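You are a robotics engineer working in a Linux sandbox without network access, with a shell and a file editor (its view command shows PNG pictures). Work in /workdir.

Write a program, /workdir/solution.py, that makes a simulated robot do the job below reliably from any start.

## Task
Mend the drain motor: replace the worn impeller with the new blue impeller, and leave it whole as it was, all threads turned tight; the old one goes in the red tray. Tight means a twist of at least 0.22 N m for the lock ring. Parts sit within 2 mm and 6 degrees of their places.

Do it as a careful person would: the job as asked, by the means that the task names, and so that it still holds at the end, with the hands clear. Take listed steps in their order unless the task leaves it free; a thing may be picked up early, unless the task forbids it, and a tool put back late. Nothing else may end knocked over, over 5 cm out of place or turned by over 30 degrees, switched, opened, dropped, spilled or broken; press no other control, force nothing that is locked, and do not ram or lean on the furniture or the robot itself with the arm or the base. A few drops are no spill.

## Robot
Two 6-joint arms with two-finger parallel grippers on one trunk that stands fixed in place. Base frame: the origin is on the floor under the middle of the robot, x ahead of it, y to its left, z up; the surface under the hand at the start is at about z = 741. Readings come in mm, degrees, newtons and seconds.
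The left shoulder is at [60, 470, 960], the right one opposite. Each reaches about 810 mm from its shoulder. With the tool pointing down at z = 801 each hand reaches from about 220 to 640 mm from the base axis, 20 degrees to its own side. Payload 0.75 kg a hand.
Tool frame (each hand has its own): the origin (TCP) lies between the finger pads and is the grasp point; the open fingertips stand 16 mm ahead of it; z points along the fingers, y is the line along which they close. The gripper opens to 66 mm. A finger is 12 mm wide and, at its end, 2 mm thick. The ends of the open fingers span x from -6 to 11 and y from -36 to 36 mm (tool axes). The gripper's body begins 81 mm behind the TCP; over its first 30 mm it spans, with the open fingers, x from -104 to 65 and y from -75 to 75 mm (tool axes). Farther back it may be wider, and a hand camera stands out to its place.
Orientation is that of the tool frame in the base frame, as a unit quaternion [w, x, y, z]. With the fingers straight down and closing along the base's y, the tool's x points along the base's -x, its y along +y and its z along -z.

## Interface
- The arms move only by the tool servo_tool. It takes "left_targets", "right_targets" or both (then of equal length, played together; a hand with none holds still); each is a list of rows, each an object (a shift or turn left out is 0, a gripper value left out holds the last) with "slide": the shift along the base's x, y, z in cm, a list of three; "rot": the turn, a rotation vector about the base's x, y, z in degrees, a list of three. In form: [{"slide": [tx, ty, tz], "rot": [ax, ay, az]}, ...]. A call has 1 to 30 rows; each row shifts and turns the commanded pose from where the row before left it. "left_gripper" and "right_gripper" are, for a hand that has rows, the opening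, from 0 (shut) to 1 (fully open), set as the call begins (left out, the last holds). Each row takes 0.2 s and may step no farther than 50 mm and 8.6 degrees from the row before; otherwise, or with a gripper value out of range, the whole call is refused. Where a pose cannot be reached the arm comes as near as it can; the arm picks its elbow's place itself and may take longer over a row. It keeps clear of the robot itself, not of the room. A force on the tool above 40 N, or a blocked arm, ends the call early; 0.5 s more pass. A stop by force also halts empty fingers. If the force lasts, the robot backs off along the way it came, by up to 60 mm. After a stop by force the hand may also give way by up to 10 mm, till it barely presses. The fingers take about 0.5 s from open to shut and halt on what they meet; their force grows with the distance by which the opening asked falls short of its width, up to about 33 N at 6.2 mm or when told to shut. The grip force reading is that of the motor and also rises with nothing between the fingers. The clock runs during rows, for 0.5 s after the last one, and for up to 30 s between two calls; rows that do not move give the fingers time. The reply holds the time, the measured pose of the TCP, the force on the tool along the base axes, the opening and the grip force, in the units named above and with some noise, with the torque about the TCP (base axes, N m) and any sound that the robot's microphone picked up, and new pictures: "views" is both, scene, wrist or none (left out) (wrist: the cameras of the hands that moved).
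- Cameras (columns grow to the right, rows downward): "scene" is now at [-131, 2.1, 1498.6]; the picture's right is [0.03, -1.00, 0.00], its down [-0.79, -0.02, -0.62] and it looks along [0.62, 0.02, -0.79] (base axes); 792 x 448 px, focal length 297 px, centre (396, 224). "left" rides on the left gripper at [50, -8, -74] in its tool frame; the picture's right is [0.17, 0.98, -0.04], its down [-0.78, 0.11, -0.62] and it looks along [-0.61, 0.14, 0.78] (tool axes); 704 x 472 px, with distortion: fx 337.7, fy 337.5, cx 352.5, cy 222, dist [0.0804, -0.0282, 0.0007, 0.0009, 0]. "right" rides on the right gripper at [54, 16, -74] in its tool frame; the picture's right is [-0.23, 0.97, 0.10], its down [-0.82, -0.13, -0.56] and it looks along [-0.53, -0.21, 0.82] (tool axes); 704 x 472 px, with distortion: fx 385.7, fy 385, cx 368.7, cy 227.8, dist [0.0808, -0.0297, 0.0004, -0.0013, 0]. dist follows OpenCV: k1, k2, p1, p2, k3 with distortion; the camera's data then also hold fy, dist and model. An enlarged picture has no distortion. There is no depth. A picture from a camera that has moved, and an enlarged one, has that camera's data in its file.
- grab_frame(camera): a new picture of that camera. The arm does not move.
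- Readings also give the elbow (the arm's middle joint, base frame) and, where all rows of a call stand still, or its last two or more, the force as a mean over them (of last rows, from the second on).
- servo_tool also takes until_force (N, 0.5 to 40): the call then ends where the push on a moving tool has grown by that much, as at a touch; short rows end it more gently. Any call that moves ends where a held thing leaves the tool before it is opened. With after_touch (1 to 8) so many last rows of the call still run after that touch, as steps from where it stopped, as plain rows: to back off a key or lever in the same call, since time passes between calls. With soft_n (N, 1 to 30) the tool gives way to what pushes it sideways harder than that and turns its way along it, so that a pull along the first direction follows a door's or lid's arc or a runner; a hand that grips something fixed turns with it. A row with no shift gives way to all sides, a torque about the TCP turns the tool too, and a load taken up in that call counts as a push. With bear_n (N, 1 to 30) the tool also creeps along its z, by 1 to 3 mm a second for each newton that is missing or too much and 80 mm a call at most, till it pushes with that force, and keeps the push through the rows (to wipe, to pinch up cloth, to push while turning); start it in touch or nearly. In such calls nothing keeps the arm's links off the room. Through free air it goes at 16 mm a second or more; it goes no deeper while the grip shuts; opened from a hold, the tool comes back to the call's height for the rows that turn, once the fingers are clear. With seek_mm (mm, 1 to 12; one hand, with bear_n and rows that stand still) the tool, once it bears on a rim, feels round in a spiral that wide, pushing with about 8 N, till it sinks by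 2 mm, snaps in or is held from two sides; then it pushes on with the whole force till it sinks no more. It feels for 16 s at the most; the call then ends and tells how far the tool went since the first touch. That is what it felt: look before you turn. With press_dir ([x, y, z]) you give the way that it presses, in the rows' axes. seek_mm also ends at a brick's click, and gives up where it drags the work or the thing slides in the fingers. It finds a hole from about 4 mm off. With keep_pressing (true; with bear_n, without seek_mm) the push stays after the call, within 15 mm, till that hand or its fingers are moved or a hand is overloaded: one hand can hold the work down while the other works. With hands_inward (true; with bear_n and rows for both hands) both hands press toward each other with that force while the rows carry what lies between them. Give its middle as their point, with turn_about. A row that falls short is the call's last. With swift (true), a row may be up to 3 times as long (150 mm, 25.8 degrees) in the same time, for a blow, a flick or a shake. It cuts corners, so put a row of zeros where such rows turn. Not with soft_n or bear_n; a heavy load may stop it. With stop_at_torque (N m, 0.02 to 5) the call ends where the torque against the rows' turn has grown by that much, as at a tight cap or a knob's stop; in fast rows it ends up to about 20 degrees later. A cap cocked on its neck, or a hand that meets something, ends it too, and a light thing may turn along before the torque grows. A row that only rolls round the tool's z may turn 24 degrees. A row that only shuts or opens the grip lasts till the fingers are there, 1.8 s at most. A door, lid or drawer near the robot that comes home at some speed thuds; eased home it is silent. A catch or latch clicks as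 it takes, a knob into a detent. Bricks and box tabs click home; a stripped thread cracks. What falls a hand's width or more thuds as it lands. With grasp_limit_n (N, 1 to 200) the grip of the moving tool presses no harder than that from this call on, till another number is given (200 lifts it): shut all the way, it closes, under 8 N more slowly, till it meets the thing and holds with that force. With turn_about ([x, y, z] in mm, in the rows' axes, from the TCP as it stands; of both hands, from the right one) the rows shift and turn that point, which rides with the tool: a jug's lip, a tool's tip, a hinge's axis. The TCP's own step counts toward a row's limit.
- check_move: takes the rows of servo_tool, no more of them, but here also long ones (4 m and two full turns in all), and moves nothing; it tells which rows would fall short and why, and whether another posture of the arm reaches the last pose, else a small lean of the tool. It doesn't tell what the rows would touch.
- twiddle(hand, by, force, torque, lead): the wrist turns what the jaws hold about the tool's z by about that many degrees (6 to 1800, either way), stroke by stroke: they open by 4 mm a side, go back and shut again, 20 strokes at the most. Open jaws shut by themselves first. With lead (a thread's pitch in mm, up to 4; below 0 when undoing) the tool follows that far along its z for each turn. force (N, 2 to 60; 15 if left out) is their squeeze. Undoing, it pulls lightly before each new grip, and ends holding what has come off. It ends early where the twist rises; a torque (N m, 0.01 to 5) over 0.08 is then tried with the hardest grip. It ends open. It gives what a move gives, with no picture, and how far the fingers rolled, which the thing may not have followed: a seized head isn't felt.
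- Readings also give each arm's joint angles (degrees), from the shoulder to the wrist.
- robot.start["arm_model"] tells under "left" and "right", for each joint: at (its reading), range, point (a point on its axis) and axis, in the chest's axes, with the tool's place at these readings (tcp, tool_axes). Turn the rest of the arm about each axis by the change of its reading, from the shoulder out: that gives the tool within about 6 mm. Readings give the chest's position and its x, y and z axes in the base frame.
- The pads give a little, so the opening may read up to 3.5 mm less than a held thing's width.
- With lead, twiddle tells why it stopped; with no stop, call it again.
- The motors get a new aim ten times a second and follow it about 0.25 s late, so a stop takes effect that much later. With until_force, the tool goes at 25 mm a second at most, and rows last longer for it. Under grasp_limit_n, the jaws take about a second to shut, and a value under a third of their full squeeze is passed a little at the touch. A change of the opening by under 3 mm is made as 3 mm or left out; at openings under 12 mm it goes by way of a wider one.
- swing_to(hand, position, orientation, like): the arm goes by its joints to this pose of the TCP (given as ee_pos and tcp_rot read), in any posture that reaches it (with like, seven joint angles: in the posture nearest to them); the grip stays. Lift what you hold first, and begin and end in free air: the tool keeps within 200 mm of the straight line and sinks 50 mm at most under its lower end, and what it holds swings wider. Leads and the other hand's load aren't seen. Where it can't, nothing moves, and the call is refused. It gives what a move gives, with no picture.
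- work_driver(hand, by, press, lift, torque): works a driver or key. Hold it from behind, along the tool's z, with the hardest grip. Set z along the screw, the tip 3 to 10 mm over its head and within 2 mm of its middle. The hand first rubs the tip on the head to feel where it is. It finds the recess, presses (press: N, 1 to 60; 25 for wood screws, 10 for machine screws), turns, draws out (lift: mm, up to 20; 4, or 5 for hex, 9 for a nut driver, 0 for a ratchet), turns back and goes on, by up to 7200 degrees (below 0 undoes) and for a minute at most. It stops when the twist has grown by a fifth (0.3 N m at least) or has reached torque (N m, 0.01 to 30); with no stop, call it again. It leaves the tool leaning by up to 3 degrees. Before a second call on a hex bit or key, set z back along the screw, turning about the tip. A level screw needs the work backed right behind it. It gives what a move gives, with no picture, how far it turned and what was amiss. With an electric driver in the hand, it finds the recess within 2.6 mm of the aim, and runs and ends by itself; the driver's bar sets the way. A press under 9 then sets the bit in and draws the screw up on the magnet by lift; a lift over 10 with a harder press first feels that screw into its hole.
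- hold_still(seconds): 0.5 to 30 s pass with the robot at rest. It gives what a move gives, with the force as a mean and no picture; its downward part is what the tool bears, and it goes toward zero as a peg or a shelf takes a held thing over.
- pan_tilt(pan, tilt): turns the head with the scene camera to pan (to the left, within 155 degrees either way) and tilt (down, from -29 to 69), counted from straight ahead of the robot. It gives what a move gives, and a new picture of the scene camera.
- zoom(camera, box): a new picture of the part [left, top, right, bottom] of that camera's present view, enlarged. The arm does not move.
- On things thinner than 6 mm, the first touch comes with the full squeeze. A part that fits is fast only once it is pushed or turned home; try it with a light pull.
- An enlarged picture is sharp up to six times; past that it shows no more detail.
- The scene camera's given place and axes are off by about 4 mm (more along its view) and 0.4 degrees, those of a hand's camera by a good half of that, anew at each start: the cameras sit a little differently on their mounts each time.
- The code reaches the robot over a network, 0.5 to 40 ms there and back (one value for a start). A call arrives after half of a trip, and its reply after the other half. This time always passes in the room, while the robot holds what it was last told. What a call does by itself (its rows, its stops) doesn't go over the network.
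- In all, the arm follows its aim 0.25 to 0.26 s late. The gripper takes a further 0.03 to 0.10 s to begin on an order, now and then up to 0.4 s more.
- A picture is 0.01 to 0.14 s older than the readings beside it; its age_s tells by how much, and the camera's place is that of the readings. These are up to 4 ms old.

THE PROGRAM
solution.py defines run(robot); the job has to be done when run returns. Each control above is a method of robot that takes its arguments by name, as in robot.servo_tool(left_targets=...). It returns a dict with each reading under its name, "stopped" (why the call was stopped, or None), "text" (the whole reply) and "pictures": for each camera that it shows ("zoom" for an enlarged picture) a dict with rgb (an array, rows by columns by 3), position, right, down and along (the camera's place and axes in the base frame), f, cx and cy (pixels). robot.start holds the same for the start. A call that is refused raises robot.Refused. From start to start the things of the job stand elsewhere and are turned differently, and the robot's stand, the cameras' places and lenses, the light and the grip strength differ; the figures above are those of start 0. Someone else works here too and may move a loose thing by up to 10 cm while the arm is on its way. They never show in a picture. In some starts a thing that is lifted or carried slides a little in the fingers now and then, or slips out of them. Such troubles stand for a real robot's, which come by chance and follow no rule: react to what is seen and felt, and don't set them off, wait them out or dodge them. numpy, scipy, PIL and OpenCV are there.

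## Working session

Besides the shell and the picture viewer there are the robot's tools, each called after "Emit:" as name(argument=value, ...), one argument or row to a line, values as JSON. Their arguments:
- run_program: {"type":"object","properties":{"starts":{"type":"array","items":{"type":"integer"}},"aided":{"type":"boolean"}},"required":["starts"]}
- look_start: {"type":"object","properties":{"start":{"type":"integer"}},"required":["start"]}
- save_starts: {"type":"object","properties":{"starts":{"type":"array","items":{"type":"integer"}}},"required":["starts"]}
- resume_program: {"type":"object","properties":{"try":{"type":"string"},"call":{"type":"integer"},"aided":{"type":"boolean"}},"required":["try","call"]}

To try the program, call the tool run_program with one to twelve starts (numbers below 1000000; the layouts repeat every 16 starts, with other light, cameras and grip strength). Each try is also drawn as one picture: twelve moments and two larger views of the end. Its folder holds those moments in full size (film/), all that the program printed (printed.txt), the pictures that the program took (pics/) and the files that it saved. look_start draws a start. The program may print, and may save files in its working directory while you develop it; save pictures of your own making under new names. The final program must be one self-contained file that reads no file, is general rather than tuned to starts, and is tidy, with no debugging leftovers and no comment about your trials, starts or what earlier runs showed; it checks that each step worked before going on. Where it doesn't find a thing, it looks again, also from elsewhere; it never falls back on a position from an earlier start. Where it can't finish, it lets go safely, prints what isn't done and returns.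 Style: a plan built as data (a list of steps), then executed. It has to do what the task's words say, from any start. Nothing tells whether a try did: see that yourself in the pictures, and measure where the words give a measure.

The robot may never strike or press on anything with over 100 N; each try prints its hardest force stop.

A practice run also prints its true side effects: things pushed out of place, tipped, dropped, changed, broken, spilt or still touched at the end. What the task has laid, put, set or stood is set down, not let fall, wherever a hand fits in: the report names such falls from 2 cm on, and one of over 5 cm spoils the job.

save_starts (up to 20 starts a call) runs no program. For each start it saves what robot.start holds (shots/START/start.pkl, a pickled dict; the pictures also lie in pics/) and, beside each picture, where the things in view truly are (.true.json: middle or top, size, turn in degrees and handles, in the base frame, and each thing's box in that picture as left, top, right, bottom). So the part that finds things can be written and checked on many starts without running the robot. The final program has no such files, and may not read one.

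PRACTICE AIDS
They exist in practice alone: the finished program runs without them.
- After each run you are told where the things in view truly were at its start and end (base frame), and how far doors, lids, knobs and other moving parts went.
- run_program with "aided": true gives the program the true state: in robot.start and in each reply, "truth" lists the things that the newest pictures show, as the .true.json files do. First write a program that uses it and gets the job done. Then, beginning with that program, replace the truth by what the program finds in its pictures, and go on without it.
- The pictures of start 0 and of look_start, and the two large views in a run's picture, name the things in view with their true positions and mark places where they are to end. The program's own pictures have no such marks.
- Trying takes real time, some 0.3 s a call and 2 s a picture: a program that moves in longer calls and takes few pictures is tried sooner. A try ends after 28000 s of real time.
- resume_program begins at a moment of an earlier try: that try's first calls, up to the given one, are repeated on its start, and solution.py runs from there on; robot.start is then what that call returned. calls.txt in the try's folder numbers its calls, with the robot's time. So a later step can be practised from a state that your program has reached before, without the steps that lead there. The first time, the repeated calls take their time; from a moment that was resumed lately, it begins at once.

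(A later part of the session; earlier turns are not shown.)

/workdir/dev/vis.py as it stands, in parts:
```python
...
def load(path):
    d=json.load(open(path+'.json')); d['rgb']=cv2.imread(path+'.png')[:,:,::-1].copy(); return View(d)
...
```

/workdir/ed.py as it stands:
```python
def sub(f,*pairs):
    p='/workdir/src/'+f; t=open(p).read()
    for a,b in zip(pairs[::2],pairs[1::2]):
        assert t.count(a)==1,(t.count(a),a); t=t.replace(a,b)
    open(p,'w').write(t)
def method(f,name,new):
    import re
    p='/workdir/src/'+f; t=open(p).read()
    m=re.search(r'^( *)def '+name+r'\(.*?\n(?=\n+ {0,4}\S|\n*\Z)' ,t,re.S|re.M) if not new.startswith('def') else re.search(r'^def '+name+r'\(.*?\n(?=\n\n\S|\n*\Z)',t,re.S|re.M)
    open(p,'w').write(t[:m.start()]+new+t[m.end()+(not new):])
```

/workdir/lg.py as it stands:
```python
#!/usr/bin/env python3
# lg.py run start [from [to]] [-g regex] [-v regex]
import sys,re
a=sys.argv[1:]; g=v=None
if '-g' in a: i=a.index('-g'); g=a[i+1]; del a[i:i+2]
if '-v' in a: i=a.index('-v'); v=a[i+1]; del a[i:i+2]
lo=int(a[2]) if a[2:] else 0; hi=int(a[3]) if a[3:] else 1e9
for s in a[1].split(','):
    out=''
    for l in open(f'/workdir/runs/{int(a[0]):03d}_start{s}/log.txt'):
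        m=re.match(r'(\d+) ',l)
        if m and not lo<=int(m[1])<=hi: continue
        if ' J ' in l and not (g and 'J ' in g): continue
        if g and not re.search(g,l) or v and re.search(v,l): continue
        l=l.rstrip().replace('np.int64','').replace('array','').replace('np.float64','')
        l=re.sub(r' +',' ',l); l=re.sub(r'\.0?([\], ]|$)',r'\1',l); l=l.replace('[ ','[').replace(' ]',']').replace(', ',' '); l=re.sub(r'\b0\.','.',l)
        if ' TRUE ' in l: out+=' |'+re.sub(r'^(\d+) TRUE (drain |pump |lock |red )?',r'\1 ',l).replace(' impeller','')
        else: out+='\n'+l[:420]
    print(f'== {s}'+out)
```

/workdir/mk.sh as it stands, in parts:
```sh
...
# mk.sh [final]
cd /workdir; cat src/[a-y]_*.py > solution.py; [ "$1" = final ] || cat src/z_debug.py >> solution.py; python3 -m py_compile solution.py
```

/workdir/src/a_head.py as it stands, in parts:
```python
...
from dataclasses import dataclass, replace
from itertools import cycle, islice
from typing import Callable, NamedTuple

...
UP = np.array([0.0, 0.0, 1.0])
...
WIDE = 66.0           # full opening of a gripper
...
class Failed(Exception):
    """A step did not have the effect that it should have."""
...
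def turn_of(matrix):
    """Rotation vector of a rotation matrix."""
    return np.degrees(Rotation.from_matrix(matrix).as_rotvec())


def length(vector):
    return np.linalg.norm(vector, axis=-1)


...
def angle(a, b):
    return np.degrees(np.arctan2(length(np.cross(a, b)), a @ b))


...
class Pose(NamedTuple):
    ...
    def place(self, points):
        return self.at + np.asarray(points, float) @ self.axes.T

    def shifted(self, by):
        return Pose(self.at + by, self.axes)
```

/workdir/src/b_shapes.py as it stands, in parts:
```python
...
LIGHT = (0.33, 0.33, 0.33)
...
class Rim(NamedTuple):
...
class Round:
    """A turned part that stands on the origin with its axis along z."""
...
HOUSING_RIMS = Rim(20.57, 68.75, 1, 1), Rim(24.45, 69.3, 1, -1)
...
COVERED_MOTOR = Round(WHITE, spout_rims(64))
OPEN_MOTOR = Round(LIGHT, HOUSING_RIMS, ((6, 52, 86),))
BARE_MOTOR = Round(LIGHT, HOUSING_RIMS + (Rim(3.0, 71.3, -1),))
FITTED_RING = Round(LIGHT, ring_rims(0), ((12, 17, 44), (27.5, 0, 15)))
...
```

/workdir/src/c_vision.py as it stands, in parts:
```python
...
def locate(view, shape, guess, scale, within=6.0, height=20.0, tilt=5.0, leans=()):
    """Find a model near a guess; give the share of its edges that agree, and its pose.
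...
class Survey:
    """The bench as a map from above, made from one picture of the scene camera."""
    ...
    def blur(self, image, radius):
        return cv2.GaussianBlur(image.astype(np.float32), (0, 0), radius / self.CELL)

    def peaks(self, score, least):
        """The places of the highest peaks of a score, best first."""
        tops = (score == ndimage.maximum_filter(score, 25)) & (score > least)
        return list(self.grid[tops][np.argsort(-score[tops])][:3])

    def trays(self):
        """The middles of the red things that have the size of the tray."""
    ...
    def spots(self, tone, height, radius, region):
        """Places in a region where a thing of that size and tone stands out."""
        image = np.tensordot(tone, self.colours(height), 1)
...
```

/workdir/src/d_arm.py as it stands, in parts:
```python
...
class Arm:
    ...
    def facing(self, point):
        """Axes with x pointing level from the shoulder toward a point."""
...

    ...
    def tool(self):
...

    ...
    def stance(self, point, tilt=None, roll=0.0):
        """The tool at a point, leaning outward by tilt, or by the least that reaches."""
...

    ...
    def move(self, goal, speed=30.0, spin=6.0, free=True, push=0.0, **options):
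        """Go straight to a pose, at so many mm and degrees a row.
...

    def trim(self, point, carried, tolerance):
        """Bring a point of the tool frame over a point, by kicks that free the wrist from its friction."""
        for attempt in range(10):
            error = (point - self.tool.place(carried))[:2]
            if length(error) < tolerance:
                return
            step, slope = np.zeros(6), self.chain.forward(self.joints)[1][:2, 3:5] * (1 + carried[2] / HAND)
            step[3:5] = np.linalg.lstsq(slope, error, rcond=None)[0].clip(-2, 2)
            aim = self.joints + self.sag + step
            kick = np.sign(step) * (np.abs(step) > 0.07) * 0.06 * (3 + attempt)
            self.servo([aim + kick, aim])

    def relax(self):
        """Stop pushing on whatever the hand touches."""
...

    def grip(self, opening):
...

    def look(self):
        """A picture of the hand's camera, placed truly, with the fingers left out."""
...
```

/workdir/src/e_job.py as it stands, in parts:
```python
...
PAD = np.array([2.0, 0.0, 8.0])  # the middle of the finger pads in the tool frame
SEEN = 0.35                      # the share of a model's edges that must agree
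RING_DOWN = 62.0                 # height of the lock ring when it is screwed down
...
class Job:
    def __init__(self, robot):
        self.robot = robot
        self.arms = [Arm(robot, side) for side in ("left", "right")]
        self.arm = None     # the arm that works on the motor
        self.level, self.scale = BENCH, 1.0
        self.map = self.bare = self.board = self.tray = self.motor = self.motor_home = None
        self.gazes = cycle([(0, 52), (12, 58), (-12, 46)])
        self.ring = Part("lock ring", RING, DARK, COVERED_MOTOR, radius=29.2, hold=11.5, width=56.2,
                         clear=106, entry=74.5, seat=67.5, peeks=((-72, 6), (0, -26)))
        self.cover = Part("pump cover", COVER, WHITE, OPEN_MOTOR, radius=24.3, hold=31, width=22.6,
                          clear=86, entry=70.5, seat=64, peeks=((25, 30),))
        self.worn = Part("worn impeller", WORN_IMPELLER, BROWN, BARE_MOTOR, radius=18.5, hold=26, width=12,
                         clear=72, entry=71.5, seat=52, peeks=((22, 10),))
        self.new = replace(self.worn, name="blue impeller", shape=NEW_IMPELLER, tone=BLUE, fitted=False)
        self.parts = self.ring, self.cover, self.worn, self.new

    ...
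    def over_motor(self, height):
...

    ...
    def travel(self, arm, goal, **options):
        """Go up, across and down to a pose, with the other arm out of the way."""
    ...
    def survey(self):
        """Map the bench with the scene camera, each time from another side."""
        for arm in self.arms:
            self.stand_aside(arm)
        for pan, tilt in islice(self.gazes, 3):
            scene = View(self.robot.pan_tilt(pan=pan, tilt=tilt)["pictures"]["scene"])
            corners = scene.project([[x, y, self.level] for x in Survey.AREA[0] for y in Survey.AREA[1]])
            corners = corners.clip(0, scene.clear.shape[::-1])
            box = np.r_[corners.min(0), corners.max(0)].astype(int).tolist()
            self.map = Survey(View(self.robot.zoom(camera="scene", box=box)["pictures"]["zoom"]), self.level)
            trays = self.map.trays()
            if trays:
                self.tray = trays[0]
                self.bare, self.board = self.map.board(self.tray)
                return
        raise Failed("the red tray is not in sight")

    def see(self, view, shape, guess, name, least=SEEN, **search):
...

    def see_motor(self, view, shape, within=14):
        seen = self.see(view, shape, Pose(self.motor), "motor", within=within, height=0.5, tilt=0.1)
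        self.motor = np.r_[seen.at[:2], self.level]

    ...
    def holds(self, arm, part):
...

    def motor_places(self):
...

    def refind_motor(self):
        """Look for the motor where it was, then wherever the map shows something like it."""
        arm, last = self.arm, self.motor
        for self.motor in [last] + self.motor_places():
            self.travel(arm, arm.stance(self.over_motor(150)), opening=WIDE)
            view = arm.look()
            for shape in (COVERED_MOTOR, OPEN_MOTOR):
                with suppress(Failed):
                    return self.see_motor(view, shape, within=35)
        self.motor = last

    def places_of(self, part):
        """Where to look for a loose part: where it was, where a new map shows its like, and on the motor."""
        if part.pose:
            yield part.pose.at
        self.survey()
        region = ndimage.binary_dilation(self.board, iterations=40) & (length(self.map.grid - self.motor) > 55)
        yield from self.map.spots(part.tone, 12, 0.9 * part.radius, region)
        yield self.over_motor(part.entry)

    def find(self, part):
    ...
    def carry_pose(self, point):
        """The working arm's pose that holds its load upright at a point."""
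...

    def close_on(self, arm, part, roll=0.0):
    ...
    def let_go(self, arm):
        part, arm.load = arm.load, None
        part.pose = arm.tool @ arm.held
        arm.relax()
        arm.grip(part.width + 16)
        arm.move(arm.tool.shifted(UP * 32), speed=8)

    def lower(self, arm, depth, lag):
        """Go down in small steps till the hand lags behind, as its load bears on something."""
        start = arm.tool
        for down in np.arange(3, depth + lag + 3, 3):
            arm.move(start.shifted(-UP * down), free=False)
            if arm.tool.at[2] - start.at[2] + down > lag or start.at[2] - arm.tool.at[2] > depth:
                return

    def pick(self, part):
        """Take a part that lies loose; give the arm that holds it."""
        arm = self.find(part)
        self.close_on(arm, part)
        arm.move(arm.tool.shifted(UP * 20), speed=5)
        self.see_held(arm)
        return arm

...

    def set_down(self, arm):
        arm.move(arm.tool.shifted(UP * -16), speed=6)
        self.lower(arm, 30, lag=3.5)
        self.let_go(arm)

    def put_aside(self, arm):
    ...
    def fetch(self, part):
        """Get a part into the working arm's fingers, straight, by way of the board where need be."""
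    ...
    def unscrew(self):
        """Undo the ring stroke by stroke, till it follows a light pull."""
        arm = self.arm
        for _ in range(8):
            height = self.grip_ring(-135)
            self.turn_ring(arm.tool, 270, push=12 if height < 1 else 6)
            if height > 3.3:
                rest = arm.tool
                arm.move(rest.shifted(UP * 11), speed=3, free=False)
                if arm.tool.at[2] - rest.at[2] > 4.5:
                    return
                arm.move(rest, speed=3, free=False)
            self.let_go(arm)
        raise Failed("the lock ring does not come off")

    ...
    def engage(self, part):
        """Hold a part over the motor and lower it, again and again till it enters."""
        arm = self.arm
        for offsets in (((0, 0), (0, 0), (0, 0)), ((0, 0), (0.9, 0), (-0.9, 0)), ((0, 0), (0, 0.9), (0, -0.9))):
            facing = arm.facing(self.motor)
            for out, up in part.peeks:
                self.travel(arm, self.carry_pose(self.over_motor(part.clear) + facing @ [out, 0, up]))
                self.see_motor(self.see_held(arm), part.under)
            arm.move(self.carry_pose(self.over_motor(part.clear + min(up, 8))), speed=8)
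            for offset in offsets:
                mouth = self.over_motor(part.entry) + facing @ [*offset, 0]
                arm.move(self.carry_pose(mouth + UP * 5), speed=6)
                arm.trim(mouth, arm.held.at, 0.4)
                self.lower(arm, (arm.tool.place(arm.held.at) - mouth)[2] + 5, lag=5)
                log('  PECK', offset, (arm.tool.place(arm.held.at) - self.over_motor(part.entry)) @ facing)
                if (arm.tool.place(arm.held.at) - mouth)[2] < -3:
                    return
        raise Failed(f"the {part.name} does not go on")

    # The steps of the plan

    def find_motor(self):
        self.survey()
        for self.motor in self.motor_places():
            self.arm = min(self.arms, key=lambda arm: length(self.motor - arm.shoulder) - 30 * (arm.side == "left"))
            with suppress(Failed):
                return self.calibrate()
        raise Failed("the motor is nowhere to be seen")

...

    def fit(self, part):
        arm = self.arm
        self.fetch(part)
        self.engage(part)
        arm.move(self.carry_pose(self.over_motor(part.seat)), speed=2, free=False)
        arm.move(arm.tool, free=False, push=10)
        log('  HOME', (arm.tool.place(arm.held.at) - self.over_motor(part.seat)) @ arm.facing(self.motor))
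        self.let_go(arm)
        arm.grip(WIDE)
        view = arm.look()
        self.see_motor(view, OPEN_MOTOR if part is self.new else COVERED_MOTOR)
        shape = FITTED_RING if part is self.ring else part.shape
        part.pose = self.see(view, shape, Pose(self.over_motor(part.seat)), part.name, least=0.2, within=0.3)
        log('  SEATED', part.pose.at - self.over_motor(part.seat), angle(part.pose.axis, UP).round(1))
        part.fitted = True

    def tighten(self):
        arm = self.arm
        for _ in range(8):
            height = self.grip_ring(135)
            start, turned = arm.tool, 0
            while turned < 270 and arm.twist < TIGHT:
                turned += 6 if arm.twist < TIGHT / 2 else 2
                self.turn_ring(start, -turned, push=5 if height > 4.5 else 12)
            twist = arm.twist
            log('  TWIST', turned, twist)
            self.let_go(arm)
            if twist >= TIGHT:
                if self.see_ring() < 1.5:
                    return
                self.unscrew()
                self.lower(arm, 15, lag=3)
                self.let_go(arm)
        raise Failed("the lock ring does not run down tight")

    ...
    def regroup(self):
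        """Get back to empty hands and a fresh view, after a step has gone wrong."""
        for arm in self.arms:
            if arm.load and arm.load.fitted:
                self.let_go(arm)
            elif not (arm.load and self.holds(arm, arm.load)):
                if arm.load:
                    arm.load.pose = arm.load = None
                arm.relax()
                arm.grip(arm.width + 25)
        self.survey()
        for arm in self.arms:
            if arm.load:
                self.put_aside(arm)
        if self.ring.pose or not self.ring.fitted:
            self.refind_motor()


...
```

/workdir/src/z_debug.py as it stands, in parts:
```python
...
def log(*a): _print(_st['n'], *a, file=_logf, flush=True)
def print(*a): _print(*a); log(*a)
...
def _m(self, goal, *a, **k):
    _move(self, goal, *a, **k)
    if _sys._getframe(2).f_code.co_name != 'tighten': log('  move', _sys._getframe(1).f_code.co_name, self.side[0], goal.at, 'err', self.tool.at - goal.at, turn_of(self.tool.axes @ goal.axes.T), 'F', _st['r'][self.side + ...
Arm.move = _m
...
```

```bash
cd /workdir && cat > /tmp/e.py <<'E'
import sys; sys.path.insert(0,'/workdir')
from ed import *
sub('b_shapes.py',"OPEN_MOTOR = Round(LIGHT, HOUSING_RIMS, ((6, 52, 86),))","OPEN_MOTOR = Round(LIGHT, HOUSING_RIMS + (Rim(6.45, 84.9, -1, -1),), ((6, 52, 84),), (6.5, 72, 84))")
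method('c_vision.py','spots','''    def spots(self, tone, height, radius, region, before=None):
        """Places in a region where a thing of that size and tone stands out, or has come since an earlier view."""
        colours = self.colours(height) - (Survey(before, self.level).colours(height) if before else 0)
        image = np.tensordot(tone, colours, 1)
        return self.peaks((self.blur(image, radius * 0.6) - self.blur(image, radius * 2)) * region, 6)
''')
sub('d_arm.py','''    def trim(self''','''    def creep(self, goal, lag):
        """Go up or down to a pose in small steps, keeping to the vertical through it.

        Gives up where the hand is held back by lag mm; tells whether it got there.
        """
        aim = UP * (self.tool.at - goal.at)
        way = -np.sign(aim[2])
        while way * (self.tool.at - goal.at)[2] < 0:
            error = self.tool.at - goal.at
            behind = way * (aim - error)[2]
            if behind > lag:
                return False
            most = 1.5 + 0.3 * abs(behind)
            aim = np.r_[(aim - 0.7 * error)[:2].clip(-most, most), aim[2] + 3 * way]
            self.move(goal.shifted(aim), free=False)
        return True

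    def trim(self''')
method('e_job.py','lower','')
method('e_job.py','set_down','''    def set_down(self, arm):
        arm.move(arm.tool.shifted(UP * -16), speed=6)
        arm.creep(arm.tool.shifted(UP * -30), lag=3.5)
        self.let_go(arm)
''')
method('e_job.py','see_motor','''    def see_motor(self, view, *shapes, within=14):
        """Measure where the motor stands, as the working arm sees it."""
        agreement, pose = max((locate(view, shape, Pose(self.motor), self.scale, within, height=0.5, tilt=0.1)
                               for shape in shapes), key=lambda fit: fit[0])
        if agreement < SEEN:
            raise Failed("the motor is not seen where it should be")
        self.motor = np.r_[pose.at[:2], self.level]
''')
method('e_job.py','refind_motor','''    def refind_motor(self):
        """Look for the motor where it was, then wherever the map shows something like it."""
        arm, last = self.arm, self.motor
        for self.motor in [last] + self.motor_places():
            self.travel(arm, arm.stance(self.over_motor(150)), opening=WIDE)
            with suppress(Failed):
                return self.see_motor(arm.look(), COVERED_MOTOR, OPEN_MOTOR, BARE_MOTOR, within=35)
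        self.motor = last
''')
method('e_job.py','places_of','''    def places_of(self, part):
        """Where to look for a loose part: where it was, where a new map shows its like, and on the motor."""
        if part.pose:
            yield part.pose.at
        self.survey()
        region = ndimage.binary_dilation(self.board, iterations=50) & (length(self.map.grid - self.motor) > 45)
        yield from self.map.spots(part.tone, 12, 0.9 * part.radius, region, part is not self.new and self.first_view)
        yield self.over_motor(part.entry - 5)
''')
method('e_job.py','fit','''    def fit(self, part):
        arm = self.arm
        self.fetch(part)
        self.engage(part)
        arm.creep(self.carry_pose(self.over_motor(part.seat - 3)), lag=9)
        log('  HOME', (arm.tool.place(arm.held.at) - self.over_motor(part.seat)) @ arm.facing(self.motor))
        self.let_go(arm)
        if part is self.new:
            self.press_home(part)
        arm.grip(WIDE)
        view = arm.look()
        self.see_motor(view, OPEN_MOTOR if part is self.new else COVERED_MOTOR)
        shape = FITTED_RING if part is self.ring else part.shape
        part.pose = self.see(view, shape, Pose(self.over_motor(part.seat)), part.name, least=0.2, within=0.3)
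        log('  SEATED', part.pose.at - self.over_motor(part.seat), angle(part.pose.axis, UP).round(1))
        part.fitted = True
''')
sub('e_job.py',
"SEEN = 0.35 ","TIP = np.array([4.0, 0.0, 16.5])  # and their ends\nSEEN = 0.3  ",
"self.map = self.bare =","self.first_view = self.map = self.bare =",
"                self.tray = trays[0]\n","                self.tray, self.first_view = trays[0], self.first_view or self.map.view\n",
"        self.gazes = cycle([(0, 52), (12, 58), (-12, 46)])\n","",
"in islice(self.gazes, 3):","in ((0, 52), (12, 58), (-12, 46)):",
", each time from another side.",".",
"""                arm.move(rest.shifted(UP * 11), speed=3, free=False)
                if arm.tool.at[2] - rest.at[2] > 4.5:
                    return
                arm.move(rest, speed=3, free=False)
""","""                if arm.creep(rest.shifted(UP * 5), lag=5):
                    return
                arm.move(rest, speed=3, free=False)
""",
"""            self.close_on(arm, part)
        arm.move(arm.tool.shifted(self""","""            self.close_on(arm, part)
            arm.creep(arm.tool.shifted(UP * (part.entry - part.seat)), lag=25)
        arm.move(arm.tool.shifted(self""",
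"""                self.lower(arm, (arm.tool.place(arm.held.at) - mouth)[2] + 5, lag=5)
""","""                arm.creep(self.carry_pose(mouth - UP * 4), lag=5)
""",
"self.lower(arm, 15, lag=3)","arm.creep(arm.tool.shifted(UP * -15), lag=3)",
"    # The steps of the plan\n",'''    def press_home(self, part):
        """Push the impeller down with the shut fingertips; give how far it then stands above its seat."""
        arm, top = self.arm, self.over_motor(part.seat + 33)
        touch = arm.stance(top, 0) @ Pose(-TIP)
        arm.move(touch.shifted(UP * 26), speed=6)
        arm.grip(0)
        arm.move(touch.shifted(UP * (part.pose.at[2] - self.over_motor(part.seat)[2] + 6)), speed=6)
        arm.creep(touch.shifted(UP * -5), lag=22)
        log('  PRESS', (arm.tool.place(TIP) - top) @ arm.facing(top))
        arm.relax()
        log('  PRESS', (arm.tool.place(TIP) - top) @ arm.facing(top))
        height = (arm.tool.place(TIP) - top)[2]
        arm.move(touch.shifted(UP * 18), speed=6)
        return height

    # The steps of the plan
''',
"""            if arm.load and arm.load.fitted:
                self.let_go(arm)
            elif not (arm.load and self.holds(arm, arm.load)):
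                if arm.load:
                    arm.load.pose = arm.load = None
                arm.relax()
                arm.grip(arm.width + 25)
""","""            arm.relax()
            part = arm.load
            if part and not self.holds(arm, part):
                below = np.r_[arm.tool.place(arm.held.at)[:2], self.level]
                on_motor = length(below - self.motor) < 15
                part.pose, arm.load = Pose(below + UP * part.seat * self.scale * on_motor), None
            if not arm.load:
                arm.grip(arm.width + 25)
            elif part.fitted:
                self.let_go(arm)
""")
sub('a_head.py',"from itertools import cycle, islice\n","")
sub('z_debug.py',"_sys._getframe(1).f_code.co_name, self.side[0]","_sys._getframe(1 + (_sys._getframe(1).f_code.co_name == 'creep')).f_code.co_name, self.side[0]",
"'err', self.tool.at - goal.at, turn_of(self.tool.axes @ goal.axes.T), 'F', _st['r'][self.side + '_force'], 'T', *_st['r'][self.side + '_wrist_torque'], 'w', self.width, 'q6 %.0f' % self.joints[5]","'at', self.tool.at, 'F', round(_st['r'][self.side + '_force'][2]), 'w', self.width")
E
python3 /tmp/e.py; ./mk.sh
```

```text
(no output)
```

Emit:
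run_program(
  starts=[1,5,6,7,8,9],
  aided=true,
)

```text
start 1: the program ran to its end; ended at 730 s after 487 calls; force stops 6, the hardest at 50 N; side effects: dp motor on the floor; dp worn on the floor; dp cover on the floor; dp ring on the floor; picture: runs/033_start1/film.png
truly, at the start (base frame, mm): drain motor middle [389.0, 30.0, 798.0], turned -96.0 degrees; blue impeller middle [538.0, -71.0, 780.0], turned -11.0 degrees; pump cover middle [389.0, 30.0, 845.0], turned -96.0 degrees; lock ring middle [389.0, 30.0, 831.0], turned -96.0 degrees; worn impeller middle [389.0, 30.0, 829.0], turned -96.0 degrees; scrap top [378.0, -160.0, 768.0], turned -104.0 degrees; red tray middle [378.0, -160.0, 775.0], turned -104.0 degrees; drain motor parts board middle [440.0, 49.0, 763.0], turned -106.0 degrees; drain motor leaflet middle [744.0, 40.0, 886.0], turned -100.0 degrees
truly, at the end (base frame, mm): blue impeller middle [538.0, -71.0, 780.0], turned -11.0 degrees; scrap top [378.0, -160.0, 768.0], turned -104.0 degrees; red tray middle [378.0, -160.0, 775.0], turned -104.0 degrees
Trouble in 'unscrew the lock ring and set it aside': the left arm stopped in row 9 (left hand): the force on the tool passed its limit at 43 N (the readings are from after the stop); the commanded pose is now the measured one
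Trouble in 'unscrew the lock ring and set it aside': the lock ring is nowhere to be seen
Trouble in 'unscrew the lock ring and set it aside': the left arm stopped in row 6 (left hand): the held thing left the tool; the commanded pose is now the measured one
Trouble in 'lift off the pump cover and set it aside': the motor is not seen where it should be
Trouble in 'lay the worn impeller in the red tray': the motor is not seen where it should be
Trouble in 'lay the worn impeller in the red tray': the motor is not seen where it should be
Trouble in 'lay the worn impeller in the red tray': the motor is not seen where it should be
Trouble in 'lay the worn impeller in the red tray': the motor is not seen where it should be
Trouble in 'lay the worn impeller in the red tray': the motor is not seen where it should be
Not done: lay the worn impeller in the red tray; push the blue impeller onto the shaft; put the pump cover back; put the lock ring back; turn the lock ring tight; leave the motor in its place, with the hands clear

start 5: the program ran to its end; ended at 1053 s after 613 calls; force stops 0; side effects: none; picture: runs/033_start5/film.png
truly, at the start (base frame, mm): drain motor middle [437.0, 121.0, 782.0], turned -148.0 degrees; blue impeller middle [566.0, -77.0, 763.0], turned -19.0 degrees; pump cover middle [437.0, 121.0, 831.0], turned -148.0 degrees; lock ring middle [437.0, 121.0, 816.0], turned -148.0 degrees; scrap top [401.0, -61.0, 750.0], turned 164.0 degrees; drain motor parts board middle [472.0, 149.0, 746.0], turned -95.0 degrees; red tray middle [401.0, -61.0, 757.0], turned 164.0 degrees; drain motor leaflet middle [767.0, 138.0, 868.0], turned -88.0 degrees
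truly, at the end (base frame, mm): drain motor middle [436.0, 124.0, 782.0], turned -150.0 degrees; blue impeller middle [436.0, 124.0, 815.0], turned 17.0 degrees; pump cover middle [436.0, 124.0, 831.0], turned -149.0 degrees; lock ring middle [436.0, 124.0, 816.0], turned 152.0 degrees; worn impeller middle [399.0, -54.0, 767.0], turned -166.0 degrees; scrap top [401.0, -60.0, 750.0], turned 164.0 degrees; drain motor parts board middle [472.0, 150.0, 746.0], turned -95.0 degrees
The drain motor is mended.

start 6: the program ran to its end; ended at 1181 s after 720 calls; force stops 1, the hardest at 40 N; side effects: none; picture: runs/033_start6/film.png
truly, at the start (base frame, mm): drain motor middle [419.0, 71.0, 788.0], turned -95.0 degrees; blue impeller middle [504.0, -54.0, 770.0], turned 156.0 degrees; pump cover middle [419.0, 71.0, 835.0], turned -95.0 degrees; lock ring middle [419.0, 71.0, 821.0], turned -95.0 degrees; scrap top [411.0, -136.0, 757.0], turned 121.0 degrees; red tray middle [411.0, -136.0, 764.0], turned 121.0 degrees; drain motor parts board middle [359.0, 65.0, 753.0], turned -84.0 degrees; drain motor leaflet middle [685.0, -42.0, 875.0], turned -83.0 degrees
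truly, at the end (base frame, mm): drain motor middle [418.0, 75.0, 788.0], turned -99.0 degrees; blue impeller middle [418.0, 75.0, 820.0], turned -169.0 degrees; pump cover middle [418.0, 75.0, 835.0], turned -92.0 degrees; lock ring middle [418.0, 75.0, 821.0], turned 154.0 degrees; worn impeller middle [422.0, -138.0, 774.0], turned -113.0 degrees; scrap top [411.0, -135.0, 757.0], turned 121.0 degrees; red tray middle [411.0, -135.0, 764.0], turned 121.0 degrees
Trouble in 'put the lock ring back': the left arm stopped in row 3 (left hand): the force on the tool passed its limit at 40 N (the readings are from after the stop); the commanded pose is now the measured one
The drain motor is mended.

start 7: the program ran to its end; ended at 1055 s after 630 calls; force stops 0; side effects: none; picture: runs/033_start7/film.png
truly, at the start (base frame, mm): drain motor middle [408.0, 80.0, 788.0], turned -73.0 degrees; blue impeller middle [558.0, 50.0, 766.0], turned -22.0 degrees; pump cover middle [408.0, 80.0, 835.0], turned -73.0 degrees; lock ring middle [408.0, 80.0, 821.0], turned -73.0 degrees; worn impeller middle [408.0, 80.0, 820.0], turned -73.0 degrees; scrap top [366.0, -63.0, 758.0], turned -10.0 degrees; red tray middle [366.0, -63.0, 765.0], turned -10.0 degrees; drain motor parts board middle [412.0, 116.0, 753.0], turned -99.0 degrees
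truly, at the end (base frame, mm): drain motor middle [405.0, 79.0, 788.0], turned -74.0 degrees; blue impeller middle [405.0, 79.0, 820.0], turned -28.0 degrees; pump cover middle [405.0, 79.0, 835.0], turned -76.0 degrees; lock ring middle [405.0, 79.0, 821.0], turned 29.0 degrees; worn impeller middle [367.0, -71.0, 774.0], turned -90.0 degrees; scrap top [365.0, -63.0, 758.0], turned -10.0 degrees; drain motor parts board middle [412.0, 116.0, 753.0], turned -99.0 degrees; red tray middle [365.0, -63.0, 765.0], turned -10.0 degrees
Trouble in 'push the blue impeller onto the shaft': the fingers missed the blue impeller
The drain motor is mended.

start 8: the program ran to its end; ended at 1043 s after 642 calls; force stops 0; side effects: none; picture: runs/033_start8/film.png
truly, at the start (base frame, mm): drain motor middle [398.0, 170.0, 787.0], turned -47.0 degrees; blue impeller middle [538.0, -63.0, 765.0], turned -11.0 degrees; pump cover middle [398.0, 170.0, 832.0], turned -47.0 degrees; lock ring middle [398.0, 170.0, 819.0], turned -47.0 degrees; worn impeller middle [398.0, 170.0, 817.0], turned -47.0 degrees; scrap top [362.0, -70.0, 757.0], turned -178.0 degrees; red tray middle [362.0, -70.0, 764.0], turned -178.0 degrees; drain motor parts board middle [400.0, 90.0, 753.0], turned -96.0 degrees; drain motor leaflet middle [721.0, 5.0, 876.0], turned -97.0 degrees
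truly, at the end (base frame, mm): drain motor middle [389.0, 164.0, 787.0], turned -44.0 degrees; blue impeller middle [389.0, 164.0, 817.0], turned 15.0 degrees; pump cover middle [390.0, 164.0, 832.0], turned -51.0 degrees; lock ring middle [389.0, 164.0, 819.0], turned 8.0 degrees; worn impeller middle [365.0, -68.0, 773.0], turned -60.0 degrees; scrap top [362.0, -70.0, 757.0], turned -178.0 degrees; drain motor parts board middle [400.0, 90.0, 753.0], turned -96.0 degrees; red tray middle [362.0, -70.0, 764.0], turned -178.0 degrees
The drain motor is mended.

start 9: the program ran to its end; ended at 1183 s after 764 calls; force stops 1, the hardest at 42 N; side effects: none; picture: runs/033_start9/film.png
truly, at the start (base frame, mm): drain motor middle [325.0, 179.0, 796.0], turned -81.0 degrees; blue impeller middle [562.0, -14.0, 773.0], turned 10.0 degrees; pump cover middle [325.0, 179.0, 843.0], turned -81.0 degrees; lock ring middle [325.0, 179.0, 829.0], turned -81.0 degrees; scrap top [447.0, -59.0, 765.0], turned -113.0 degrees; red tray middle [447.0, -59.0, 772.0], turned -113.0 degrees; drain motor parts board middle [358.0, 152.0, 761.0], turned -76.0 degrees; drain motor leaflet middle [669.0, 161.0, 883.0], turned -73.0 degrees
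truly, at the end (base frame, mm): drain motor middle [314.0, 190.0, 796.0], turned -92.0 degrees; blue impeller middle [314.0, 189.0, 827.0], turned 53.0 degrees; pump cover middle [314.0, 189.0, 843.0], turned -86.0 degrees; lock ring middle [314.0, 190.0, 829.0], turned -129.0 degrees; worn impeller middle [441.0, -62.0, 781.0], turned -87.0 degrees; scrap top [447.0, -59.0, 765.0], turned -113.0 degrees; drain motor parts board middle [358.0, 153.0, 761.0], turned -76.0 degrees
Trouble in 'push the blue impeller onto the shaft': the left arm stopped in row 3 (left hand): the force on the tool passed its limit at 42 N (the readings are from after the stop); the commanded pose is now the measured one
Trouble in 'put the lock ring back': the lock ring is nowhere to be seen
Trouble in 'put the lock ring back': the lock ring is nowhere to be seen
Trouble in 'put the lock ring back': the lock ring is nowhere to be seen
The drain motor is mended.
```

```bash
cd /workdir && cat > pk.sh <<'E'
#!/bin/bash
# pk.sh run [starts]
cd /workdir; S=${2:-$(ls -d runs/$(printf %03d $((10#$1)))_* | sed 's/.*start//' | sort -n | paste -sd,)}
./lg.py $1 $S -g 'PECK|HOME|SEATED|PRESS|TWIST [0-9]* 0.[3-9]' | cut -c1-110 | sed -E 's/^[0-9]+ (HOME|SEATED|PRESS|TWIST)/\1/; s/PECK (\(0 0\) )?/P/; s/HOME /H/; s/SEATED /S/; s/PRESS /PR/' | tr '\n' ' ' | sed 's/==/\n==/g'; echo
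E
chmod +x pk.sh; ./pk.sh 33
```

```text
== 1 
== 5 235 P[.5 .3 -4.2] H[1.4 .2 -.6] PR[1.8 .8 1.8] PR[1.5 .9 2.3] S[.1 -.3 .2] 1.1 286 P[.4 -0 -5.3] H[2.2 .2 .8] S[.1 -.1 .9] .2 336 P[3.5 .4 .7] 343 P[.7 -1.1 -4.4] H[.8 -.7 1.9] S[-.9 .2 2.3] .1 TWIST 180 .53 
== 6 304 P[1.1 .5 -3.1] H[.6 .3 1.1] PR[1.2 .2 1.6] PR[.9 .3 2.5] S[.7 -.3 1.9] 2.7 360 P[-.1 .3 -5.8] H[.4 .5 .5] S[-.1 0 .1] .1 401 P[1.9 -.4 -1.4] 460 P[-.5 -.3 -5.3] H[-.3 -.1 1.3] S[-.7 .1 1.1] .4 TWIST 56 .52 
== 7 275 P[.7 .1 -6] H[.7 -0 -.5] PR[.9 -1 1.3] PR[.6 -1.3 1.4] S[.6 -.6 -.4] .6 340 P[-.9 .3 -5.7] H[1.5 .6 0] S[.2 -0 .1] .1 381 P[-.8 .1 -5.9] H[-.5 .2 .6] S[-.5 .5 .7] .2 TWIST 32 .45 
== 8 243 P[2.5 .8 4.5] 257 P[2.9 -1 .4] 271 P[.5 .3 -6.4] H[.3 .3 .1] PR[.7 .7 2.3] PR[.2 .7 2.7] S[.9 -.1 3.8] 5.6 329 P[.3 .5 -4.7] H[.9 .6 .7] S[.1 .2 .9] .4 373 P[.3 .8 -4.6] H[.8 .4 1.3] S[-.3 .4 1.7] .4 TWIST 84 .66 
== 9 233 P[.7 .3 -4.9] H[1.4 .3 -1.5] 292 P[.6 .3 -5.7] H[.8 .3 -1.3] PR[2.5 .9 1.6] PR[2.5 .6 1.6] S[.3 -.3 .1] 1.7 350 P[-1.2 -.3 -4.1] H[.6 -.1 -.1] S[-.1 .2 .4] .2 529 P[0 -0 -5.1] H[-0 .2 -.1] S[-.2 0 0] .3 TWIST 186 .49 
```

```bash
cd /workdir; ./lg.py 033 1 66 100 -v 'trim|Fingers|stand_aside' | cut -c1-250
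```

```text
== 1 |66 motor [388 31 798] -97 0 |66 cover [389 31 845] -97 0 |66 ring [388 31 835] -7 0 |66 worn [388 31 830] -97 0
66 move unscrew l [390.6 36.7 853.4] at [389.7 37.4 850.7] F -4 w 53.6
67 move unscrew l [391.1 36.3 856.4] at [389.7 37.5 850.6] F -6 w 53.6 |68 ring [389 31 835] -7 0
68 move unscrew l [390.6 36.7 850.4] at [389.9 37.6 850.7] F -5 w 53.6 |69 ring [388 31 835] -7 0 |69 worn [388 31 829] -97 0
71 move let_go l [389.9 37.5 882.4] at [389.7 37.8 878.7] F -3 w 65.6
73 move travel l [388.1 35.2 881.2] at [387.3 34.4 879.4] F 0 w 65.6
74 fit 20 COVERED_MOTOR .80 [389.8 36.1 765.6] d [-.2 1.7 .6] tilt [0 0]
74 fit 21 FITTED_RING .56 [389.1 36 830.1] d [-.7 -.1 .1] tilt [-.1 -.2]
74 RING height 67.1
75 move close_on l [387.2 36.8 869.3] at [386.5 35.8 869.2] F 1 w 65.6
77 move close_on l [387.2 36.8 849.3] at [387.9 36 852.4] F 2 w 65.6 |80 ring [388 31 836] 122 0 |81 cover [389 32 845] -97 0
81 move turn_ring l [389.4 38 855] at [390 38.1 854.3] F 12 w 53.6 |82 motor [388 32 798] -97 0 |82 ring [388 32 837] -97 0 |82 worn [388 32 829] -97 0
82 move unscrew l [390 38.1 857.3] at [389.8 38.1 854.6] F -6 w 53.6 |83 motor [387 35 799] -98 1 |83 cover [388 34 846] -97 1 |83 ring [387 34 838] -97 1 |83 worn [387 35 831] -98 1
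83 move unscrew l [390.1 38.1 860.3] at [388.7 40.7 855.9] F -8 w 53.6 |84 motor [389 32 806] -98 1 |84 cover [390 31 852] -97 1 |84 ring [389 31 844] -97 0 |84 worn [389 31 837] -98 1
84 move unscrew l [391.1 36.3 863.3] at [390.6 37.8 862.3] F -8 w 53.6 |85 motor [385 37 828] -97 2 |85 cover [387 35 875] -97 2 |85 ring [386 35 866] -97 2 |85 worn [386 35 859] -97 2
85 move take_off l [390.7 38.1 902.9] at [387.9 40.9 884.7] F -11 w 53.6
86 fit 22 RING .36 [386.5 39.7 861.8] d [.1 .3 .6] tilt [1.8 1.5]
86 held [2.1 .1 22.8] [-.2 .3 0] |87 motor [383 39 845] -97 3 |87 cover [386 37 892] -97 3 |87 ring [385 37 884] -96 3
87 move rise l [387.9 40.9 910.5] at [386.5 42.4 902.1] F -12 w 53.6 |88 motor [383 39 847] -97 4 |88 cover [386 37 893] -97 4 |88 ring [385 37 885] -96 4 |89 motor [454 155 854] 156 0 |89 cover [454 154 901] 157 0 |89 ring [454 155 893] 157 0
89 move travel l [453.5 154.7 910.5] at [455.5 156.4 910.8] F -8 w 53.6
90 TEXT stopped in row 9 (left hand): the force on the tool passed its limit at 43 N (the readings are from after the stop); the commanded pose is now the measured one |90 motor [454 155 798] 156 0 |90 cover [454 154 845] 156 0 |90 ring [454 155 836]
90 Trouble in 'unscrew the lock ring and set it aside': the left arm stopped in row 9 (left hand): the force on the tool passed its limit at 43 N (the readings are from after the stop); the commanded pose is now the measured one |91 motor [457 153 80
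94 move rise l [459.4 154.6 915] at [463.5 152.2 927.3] F -12 w 53.6 |95 motor [461 152 874] 156 1 |95 cover [460 152 921] 156 1 |95 ring [460 152 913] 156 1 |96 motor [325 446 954] -171 1 |96 cover [326 445 1000] -171 1 |96 ring [325 446 992] -172 1
100 move travel l [453.5 154.7 870] at [449 153.5 862.4] F -8 w 53.6
```

```bash
cd /workdir && ./lg.py 033 6 388 404 -v 'Fingers|stand_aside' | cut -c1-200; ./lg.py 033 9 232 256 -v 'Fingers|stand_aside' | cut -c1-200
```

```text
== 6
388 fit 55 RING .66 [372 129 855.5] d [-.2 .1 0] tilt [0 .2]
388 held [2.1 0 19.3] [.3 .4 0]
388 fit 56 COVERED_MOTOR .66 [421.3 75.4 747.3] d [.1 .2 -.3] tilt [0 0] |389 ring [371 124 890] -152 0
389 move rise l [373.3 127.4 893.3] at [374.1 125.9 896] F -2 w 54 |390 ring [372 123 892] -152 1 |391 ring [417 74 883] -152 0
391 move travel l [422.6 73.9 893.3] at [420.2 75.1 889.9] F -1 w 54 |392 ring [421 74 835] -152 0
392 move travel l [422.6 73.9 843.9] at [423.1 74.8 841.8] F 1 w 54
393 fit 57 RING .43 [422.1 76.5 822.5] d [.3 .1 .1] tilt [.4 .2]
393 held [2 .3 19.2] [.3 .5 0]
393 fit 58 COVERED_MOTOR .79 [421.2 75.3 748.2] d [-.2 -.1 .7] tilt [-0 -0] |394 ring [420 74 835] -152 0
394 move engage l [422.1 73.8 844.5] at [422.3 75.2 841.2] F -1 w 54 |395 ring [420 73 837] -152 0
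395 move engage l [422.1 73.8 844.2] at [422.7 74.2 844] F -2 w 54 |396 ring [419 73 837] -152 0 |397 ring [420 73 837] -152 0
397 trim 2 [.6 .4 4.8] [-0 -.2 4.9] |398 ring [419 74 832] -152 0
398 move engage l [422.1 73.9 841.1] at [421 75.4 838.8] F 2 w 54 |399 cover [419 74 835] -95 0 |399 ring [419 73 833] -152 0
399 move engage l [422.8 72.7 838.1] at [422 73.8 839.6] F -1 w 54 |400 cover [420 73 835] -95 0 |400 ring [421 71 833] -152 0
400 move engage l [422.9 72.7 835.1] at [423.3 72.2 839.3] F 4 w 54 |401 blue [419 73 820] -168 0 |401 ring [421 71 831] -152 2
401 move engage l [422 73.8 832.1] at [423 72.2 837.8] F 9 w 54
401 PECK (0 0) [1.9 -.4 -1.4] |402 ring [420 73 838] -152 3
402 move engage l [422.1 73.8 844.2] at [422.7 73.3 844.3] F -4 w 54 |403 ring [419 73 838] -152 3
403 trim 1 [.6 -.5 5.1] [-.4 .1 5.2] |404 ring [419 74 835] -152 3
404 move engage l [422.3 73.7 841.4] at [421.3 74.5 841.6] F 1 w 54
== 9 |232 blue [324 180 844] 53 1
232 move engage l [326.9 183.2 857.5] at [326.5 183 858.8] F 5 w 11.4 |233 blue [324 180 842] 53 1
233 move engage l [326.7 183.5 854.5] at [326.5 183.3 856.9] F 7 w 11.4
233 PECK (0 0) [.7 .3 -4.9]
234 move fit l [325.9 183.5 853.9] at [326.6 183.3 856.9] F 5 w 11.4 |235 blue [324 180 839] 53 1
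235 move fit l [325.6 183.6 850.9] at [326.4 183.3 853.5] F 8 w 11.4 |236 blue [324 180 838] 53 1
236 move fit l [325.4 183.7 847.9] at [326.2 183.2 852.6] F 8 w 11.4 |237 blue [323 180 835] 53 1
237 move fit l [325.3 183.9 844.9] at [326.1 183.5 849.4] F 8 w 11.4 |238 blue [324 180 832] 53 1
238 move fit l [325.3 183.8 841.9] at [326.5 183.2 846.5] F 8 w 11.4 |239 blue [324 180 829] 53 1
239 move fit l [325.1 184 838.9] at [326.6 183.4 843.7] F 9 w 11.4 |240 blue [324 180 828] 53 1
240 move fit l [324.8 184 835.9] at [326.7 183.2 842] F 10 w 11.4 |241 blue [324 180 827] 54 0
241 move fit l [324.4 184.2 832.9] at [326.9 183.1 841.8] F 18 w 11.4
242 move fit l [323.9 184.4 829.9] at [326.8 183 841.4] F 21 w 11.4
242 HOME [1.4 .3 -1.5]
245 move let_go l [326.4 182.9 873.4] at [327.1 182.1 874.7] F -4 w 28.4
246 move press_home l [328.3 181.4 884.4] at [327.1 182.5 885.2] F -3 w 28.4
248 move press_home l [328.3 181.4 862.9] at [328.9 180.7 861.8] F 1 w 0
249 move press_home l [327.8 181.9 858.8] at [327.6 181.8 859.9] F 0 w 0
250 move press_home l [328.3 181.6 855.8] at [327.8 182 859.9] F 13 w 0
251 move press_home l [328.6 181.1 852.8] at [327.9 181.9 859.9] F 16 w 0
252 move press_home l [328.8 180.7 849.8] at [327.9 182 860] F 23 w 0
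253 move press_home l [329 180.3 846.8] at [328 181.9 860] F 26 w 0 |254 blue [324 179 827] 54 0
254 move press_home l [329.2 179.9 843.8] at [328.1 181.9 859.9] F 29 w 0
255 move press_home l [329.3 179.6 840.8] at [328.1 181.9 860] F 32 w 0
256 TEXT stopped in row 3 (left hand): the force on the tool passed its limit at 42 N (the readings are from after the stop); the commanded pose is now the measured one
256 Trouble in 'push the blue impeller onto the shaft': the left arm stopped in row 3 (left hand): the force on the tool passed its limit at 42 N (the readings are from after the stop); the commanded 
```

```bash
cd /workdir && ./lg.py 033 6 405 416 -v 'Fingers|stand_aside' | cut -c1-150; ./lg.py 033 9 360 420 -g 'fit|TRUE lock|Trouble' | cut -c1-150;  ./lg.py 033 7 180 225 -g 'fit|TRUE blue|Trouble|close_on' | cut -c1-190; ./lg.py 033 5,6,7,8,9 -g 'take_off.* w 1[01]|TRUE drain motor \[' | grep take_off | cut -d' ' -f1,7- | cut -c1-90 | tr '\n' ';' | sed 's/ w 1[0-9.]*//g; s/motor/m/g; s/at \[[0-9.]* [0-9.]* /at /g'; python3 -c "
import pickle; d=pickle.load(open('shots/0/start.pkl','rb')); print(d['arm_model']['left']['range'])"; ls runs/033_start9/fits | grep -E '^3[67]._.*_RING'
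```

```text
== 6 |405 ring [420 72 832] -152 3
405 move engage l [422.9 73.2 838.4] at [422.9 72.9 838.7] F 0 w 54
406 TEXT stopped in row 3 (left hand): the force on the tool passed its limit at 40 N (the readings are from after the stop); the commanded pose is no
406 Trouble in 'put the lock ring back': the left arm stopped in row 3 (left hand): the force on the tool passed its limit at 40 N (the readings are f
410 move rise l [424.1 73.5 897.5] at [428 69.3 912.6] F -3 w 53.6 |412 ring [326 439 997] -110 1 |416 ring [289 27 843] -166 0
416 move travel l [294.6 28.3 852.5] at [292 28.8 848.7] F -1 w 53.6
== 9
364 fit 53 RING .37 [351.3 49.8 760.2] d [.5 .2 -.2] tilt [-0 .1] |365 ring [399 87 769] 137 0
366 fit 54 RING .01 [343.2 44.8 764.9] d [-8.1 -5 4.7] tilt [-.4 -0]
375 fit 55 RING .21 [400.5 91.1 760.5] d [.5 9.1 .9] tilt [-4.1 -5.4]
382 fit 56 Fingers .61 [438.9 -75.1 849.7] d [3.4 -2.2 -2.1] tilt [-167 -66.2]
382 fit 57 RING .10 [461.1 -51.6 782.1] d [23.1 22.4 22.6] tilt [22 -18.5]
389 fit 58 RING .20 [323.3 196.9 771.4] d [27.3 -29.1 11.9] tilt [6.8 -1.2]
392 fit 59 RING .16 [300.8 191.2 838.9] d [-20.4 2.6 12] tilt [-3.6 27.1]
392 Trouble in 'put the lock ring back': the lock ring is nowhere to be seen
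404 fit 60 COVERED_MOTOR .60 [321.2 188.7 759.2] d [-0 .1 -.3] tilt [0 0]
404 fit 61 OPEN_MOTOR .09 [317.2 174.4 759.5] d [-4 -14.2 -0] tilt [0 -0]
404 fit 62 BARE_MOTOR .10 [326.6 172.1 759.6] d [5.5 -16.5 .1] tilt [0 -0]
408 fit 63 RING .13 [383.3 86.1 774.8] d [31.9 36.3 14.6] tilt [-18.7 2.6]
417 fit 64 RING .25 [400.7 91.5 760] d [.7 9.5 .5] tilt [-.2 0]
== 7
185 fit 28 NEW_IMPELLER .55 [551.2 50.1 750.7] d [3.2 6.1 -1.5] tilt [4.6 28.5]
187 fit 29 NEW_IMPELLER .56 [550.1 50 750.2] d [-1.2 -.1 -.6] tilt [4.6 29.2]
188 move close_on l [562.5 50.2 800] at [561 49.9 798.6] F 2 w 28.1
190 move close_on l [562.5 50.2 780] at [562.4 49.5 782.1] F 2 w 28.1 |193 blue [558 52 779] -22 32
194 fit 30 NEW_IMPELLER .47 [548.3 52 764.2] d [-.6 .3 1.1] tilt [4.7 30.2] |195 blue [556 53 839] -22 32 |196 blue [557 53 840] -22 32 |197 blue [445 268 852] -10 10 |198 blue [445 277 804]
207 fit 31 NEW_IMPELLER .66 [465.7 257.8 753] d [9.9 -5.7 -25.4] tilt [.2 2.7]
209 fit 32 NEW_IMPELLER .52 [465.2 258 753.8] d [-.5 .2 .9] tilt [.6 3]
210 move close_on l [468.3 256.8 807] at [478.2 250.4 819.7] F 0 w 28.1
222 move close_on l [468.3 256.8 787] at [475.4 251.2 796.2] F 2 w 28.1
150 835.6] at 833.6] F -5;151 838.6] at 835.5] F -5;152 841.6] at 835.7] F -6;153 844.6] at 837.3] F -6;154 847.6] at 841.7] F -6;155 850.6] at 844.3] F -5;156 853.6] at 847.4] F -4;157 856.6] at 854.1] F -4;158 864.8] at 863.1] F -3 |287 m [437 123 782] -150 0 |343 m [;216 834.8] at 838] F -1;217 837.8] at 834.2] F 1 |218 m [414 69 788] -94 0;218 840.8] at 834] F -2;219 843.8] at 834] F 1 |220 m [419 74 788] -98 0;220 846.8] at 853] F -1;221 858.2] at 850.9] F 0 |406 m [421 73 788] -98 0 |407 m [420 ;148 839.2] at 838] F -6;149 842.2] at 838.1] F -6 |150 m [407 80 788] -74 0;150 845.2] at 839.8] F -8;151 848.2] at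 843.2] F -5;152 851.2] at 843.2] F -7 |153 m [407 81 788] -74 0;153 854.2] at 844.2] F -7 |154 m [406 81 788] -75 0;154 857.2] at 845.1] F -9 |155 m [407 80 790] -73 3;155 860.2] at 852.4] F -8 |156 m [405 79 788] -73 0;156 863.2] at 851.1] F -6;157 866.2] at 865.6] F -2;158 867.2] at 865] F -1 |381 m [406 79 788] -73 0 |454 m [405 7;154 834] at 831.3] F -6 |155 m [395 167 787] -44 0;155 837] at 831.8] F -7 |156 m [394 168 787] -45 0;156 840] at 835.3] F -7 |157 m [394 167 787] -45 0;157 843] at 835.5] F -7;158 846] at 836.4] F -10;159 849] at 838.1] F -8 |160 m [396 165 788] -41 3;160 852] at 842.6] F -8 |161 m [396 165 789] -41 3;161 855] at 844.3] F -9 |162 m [394 165 788] -43 2;162 858] at 846.1] F -8 |163 m [392 165 787] -44 0;163 861] at 857.7] F -3;164 861] at 860.7] F -3 |279 m [391 165 787] -44 0 |292 m [391;151 845.8] at 843.1] F -7 |152 m [324 180 796] -82 0;152 848.8] at 844] F -7;153 851.8] at 846.1] F -8;154 854.8] at 848.5] F -9;155 857.8] at 851.8] F -9;156 860.8] at 855] F -9;157 863.8] at 857.7] F -9;158 866.8] at 867.8] F -4;159 873.8] at 873] F -2 |277 m [321 183 796] -86 0 |279 m [318 1;[[-175.0, 175.0], [-104.0, 70.0], [0.0, 0.0], [2.0, 178.0], [-175.0, 175.0], [-105.0, 126.0], [-175.0, 175.0]]
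364_053_RING.pkl
366_054_RING.pkl
375_055_RING.pkl
```

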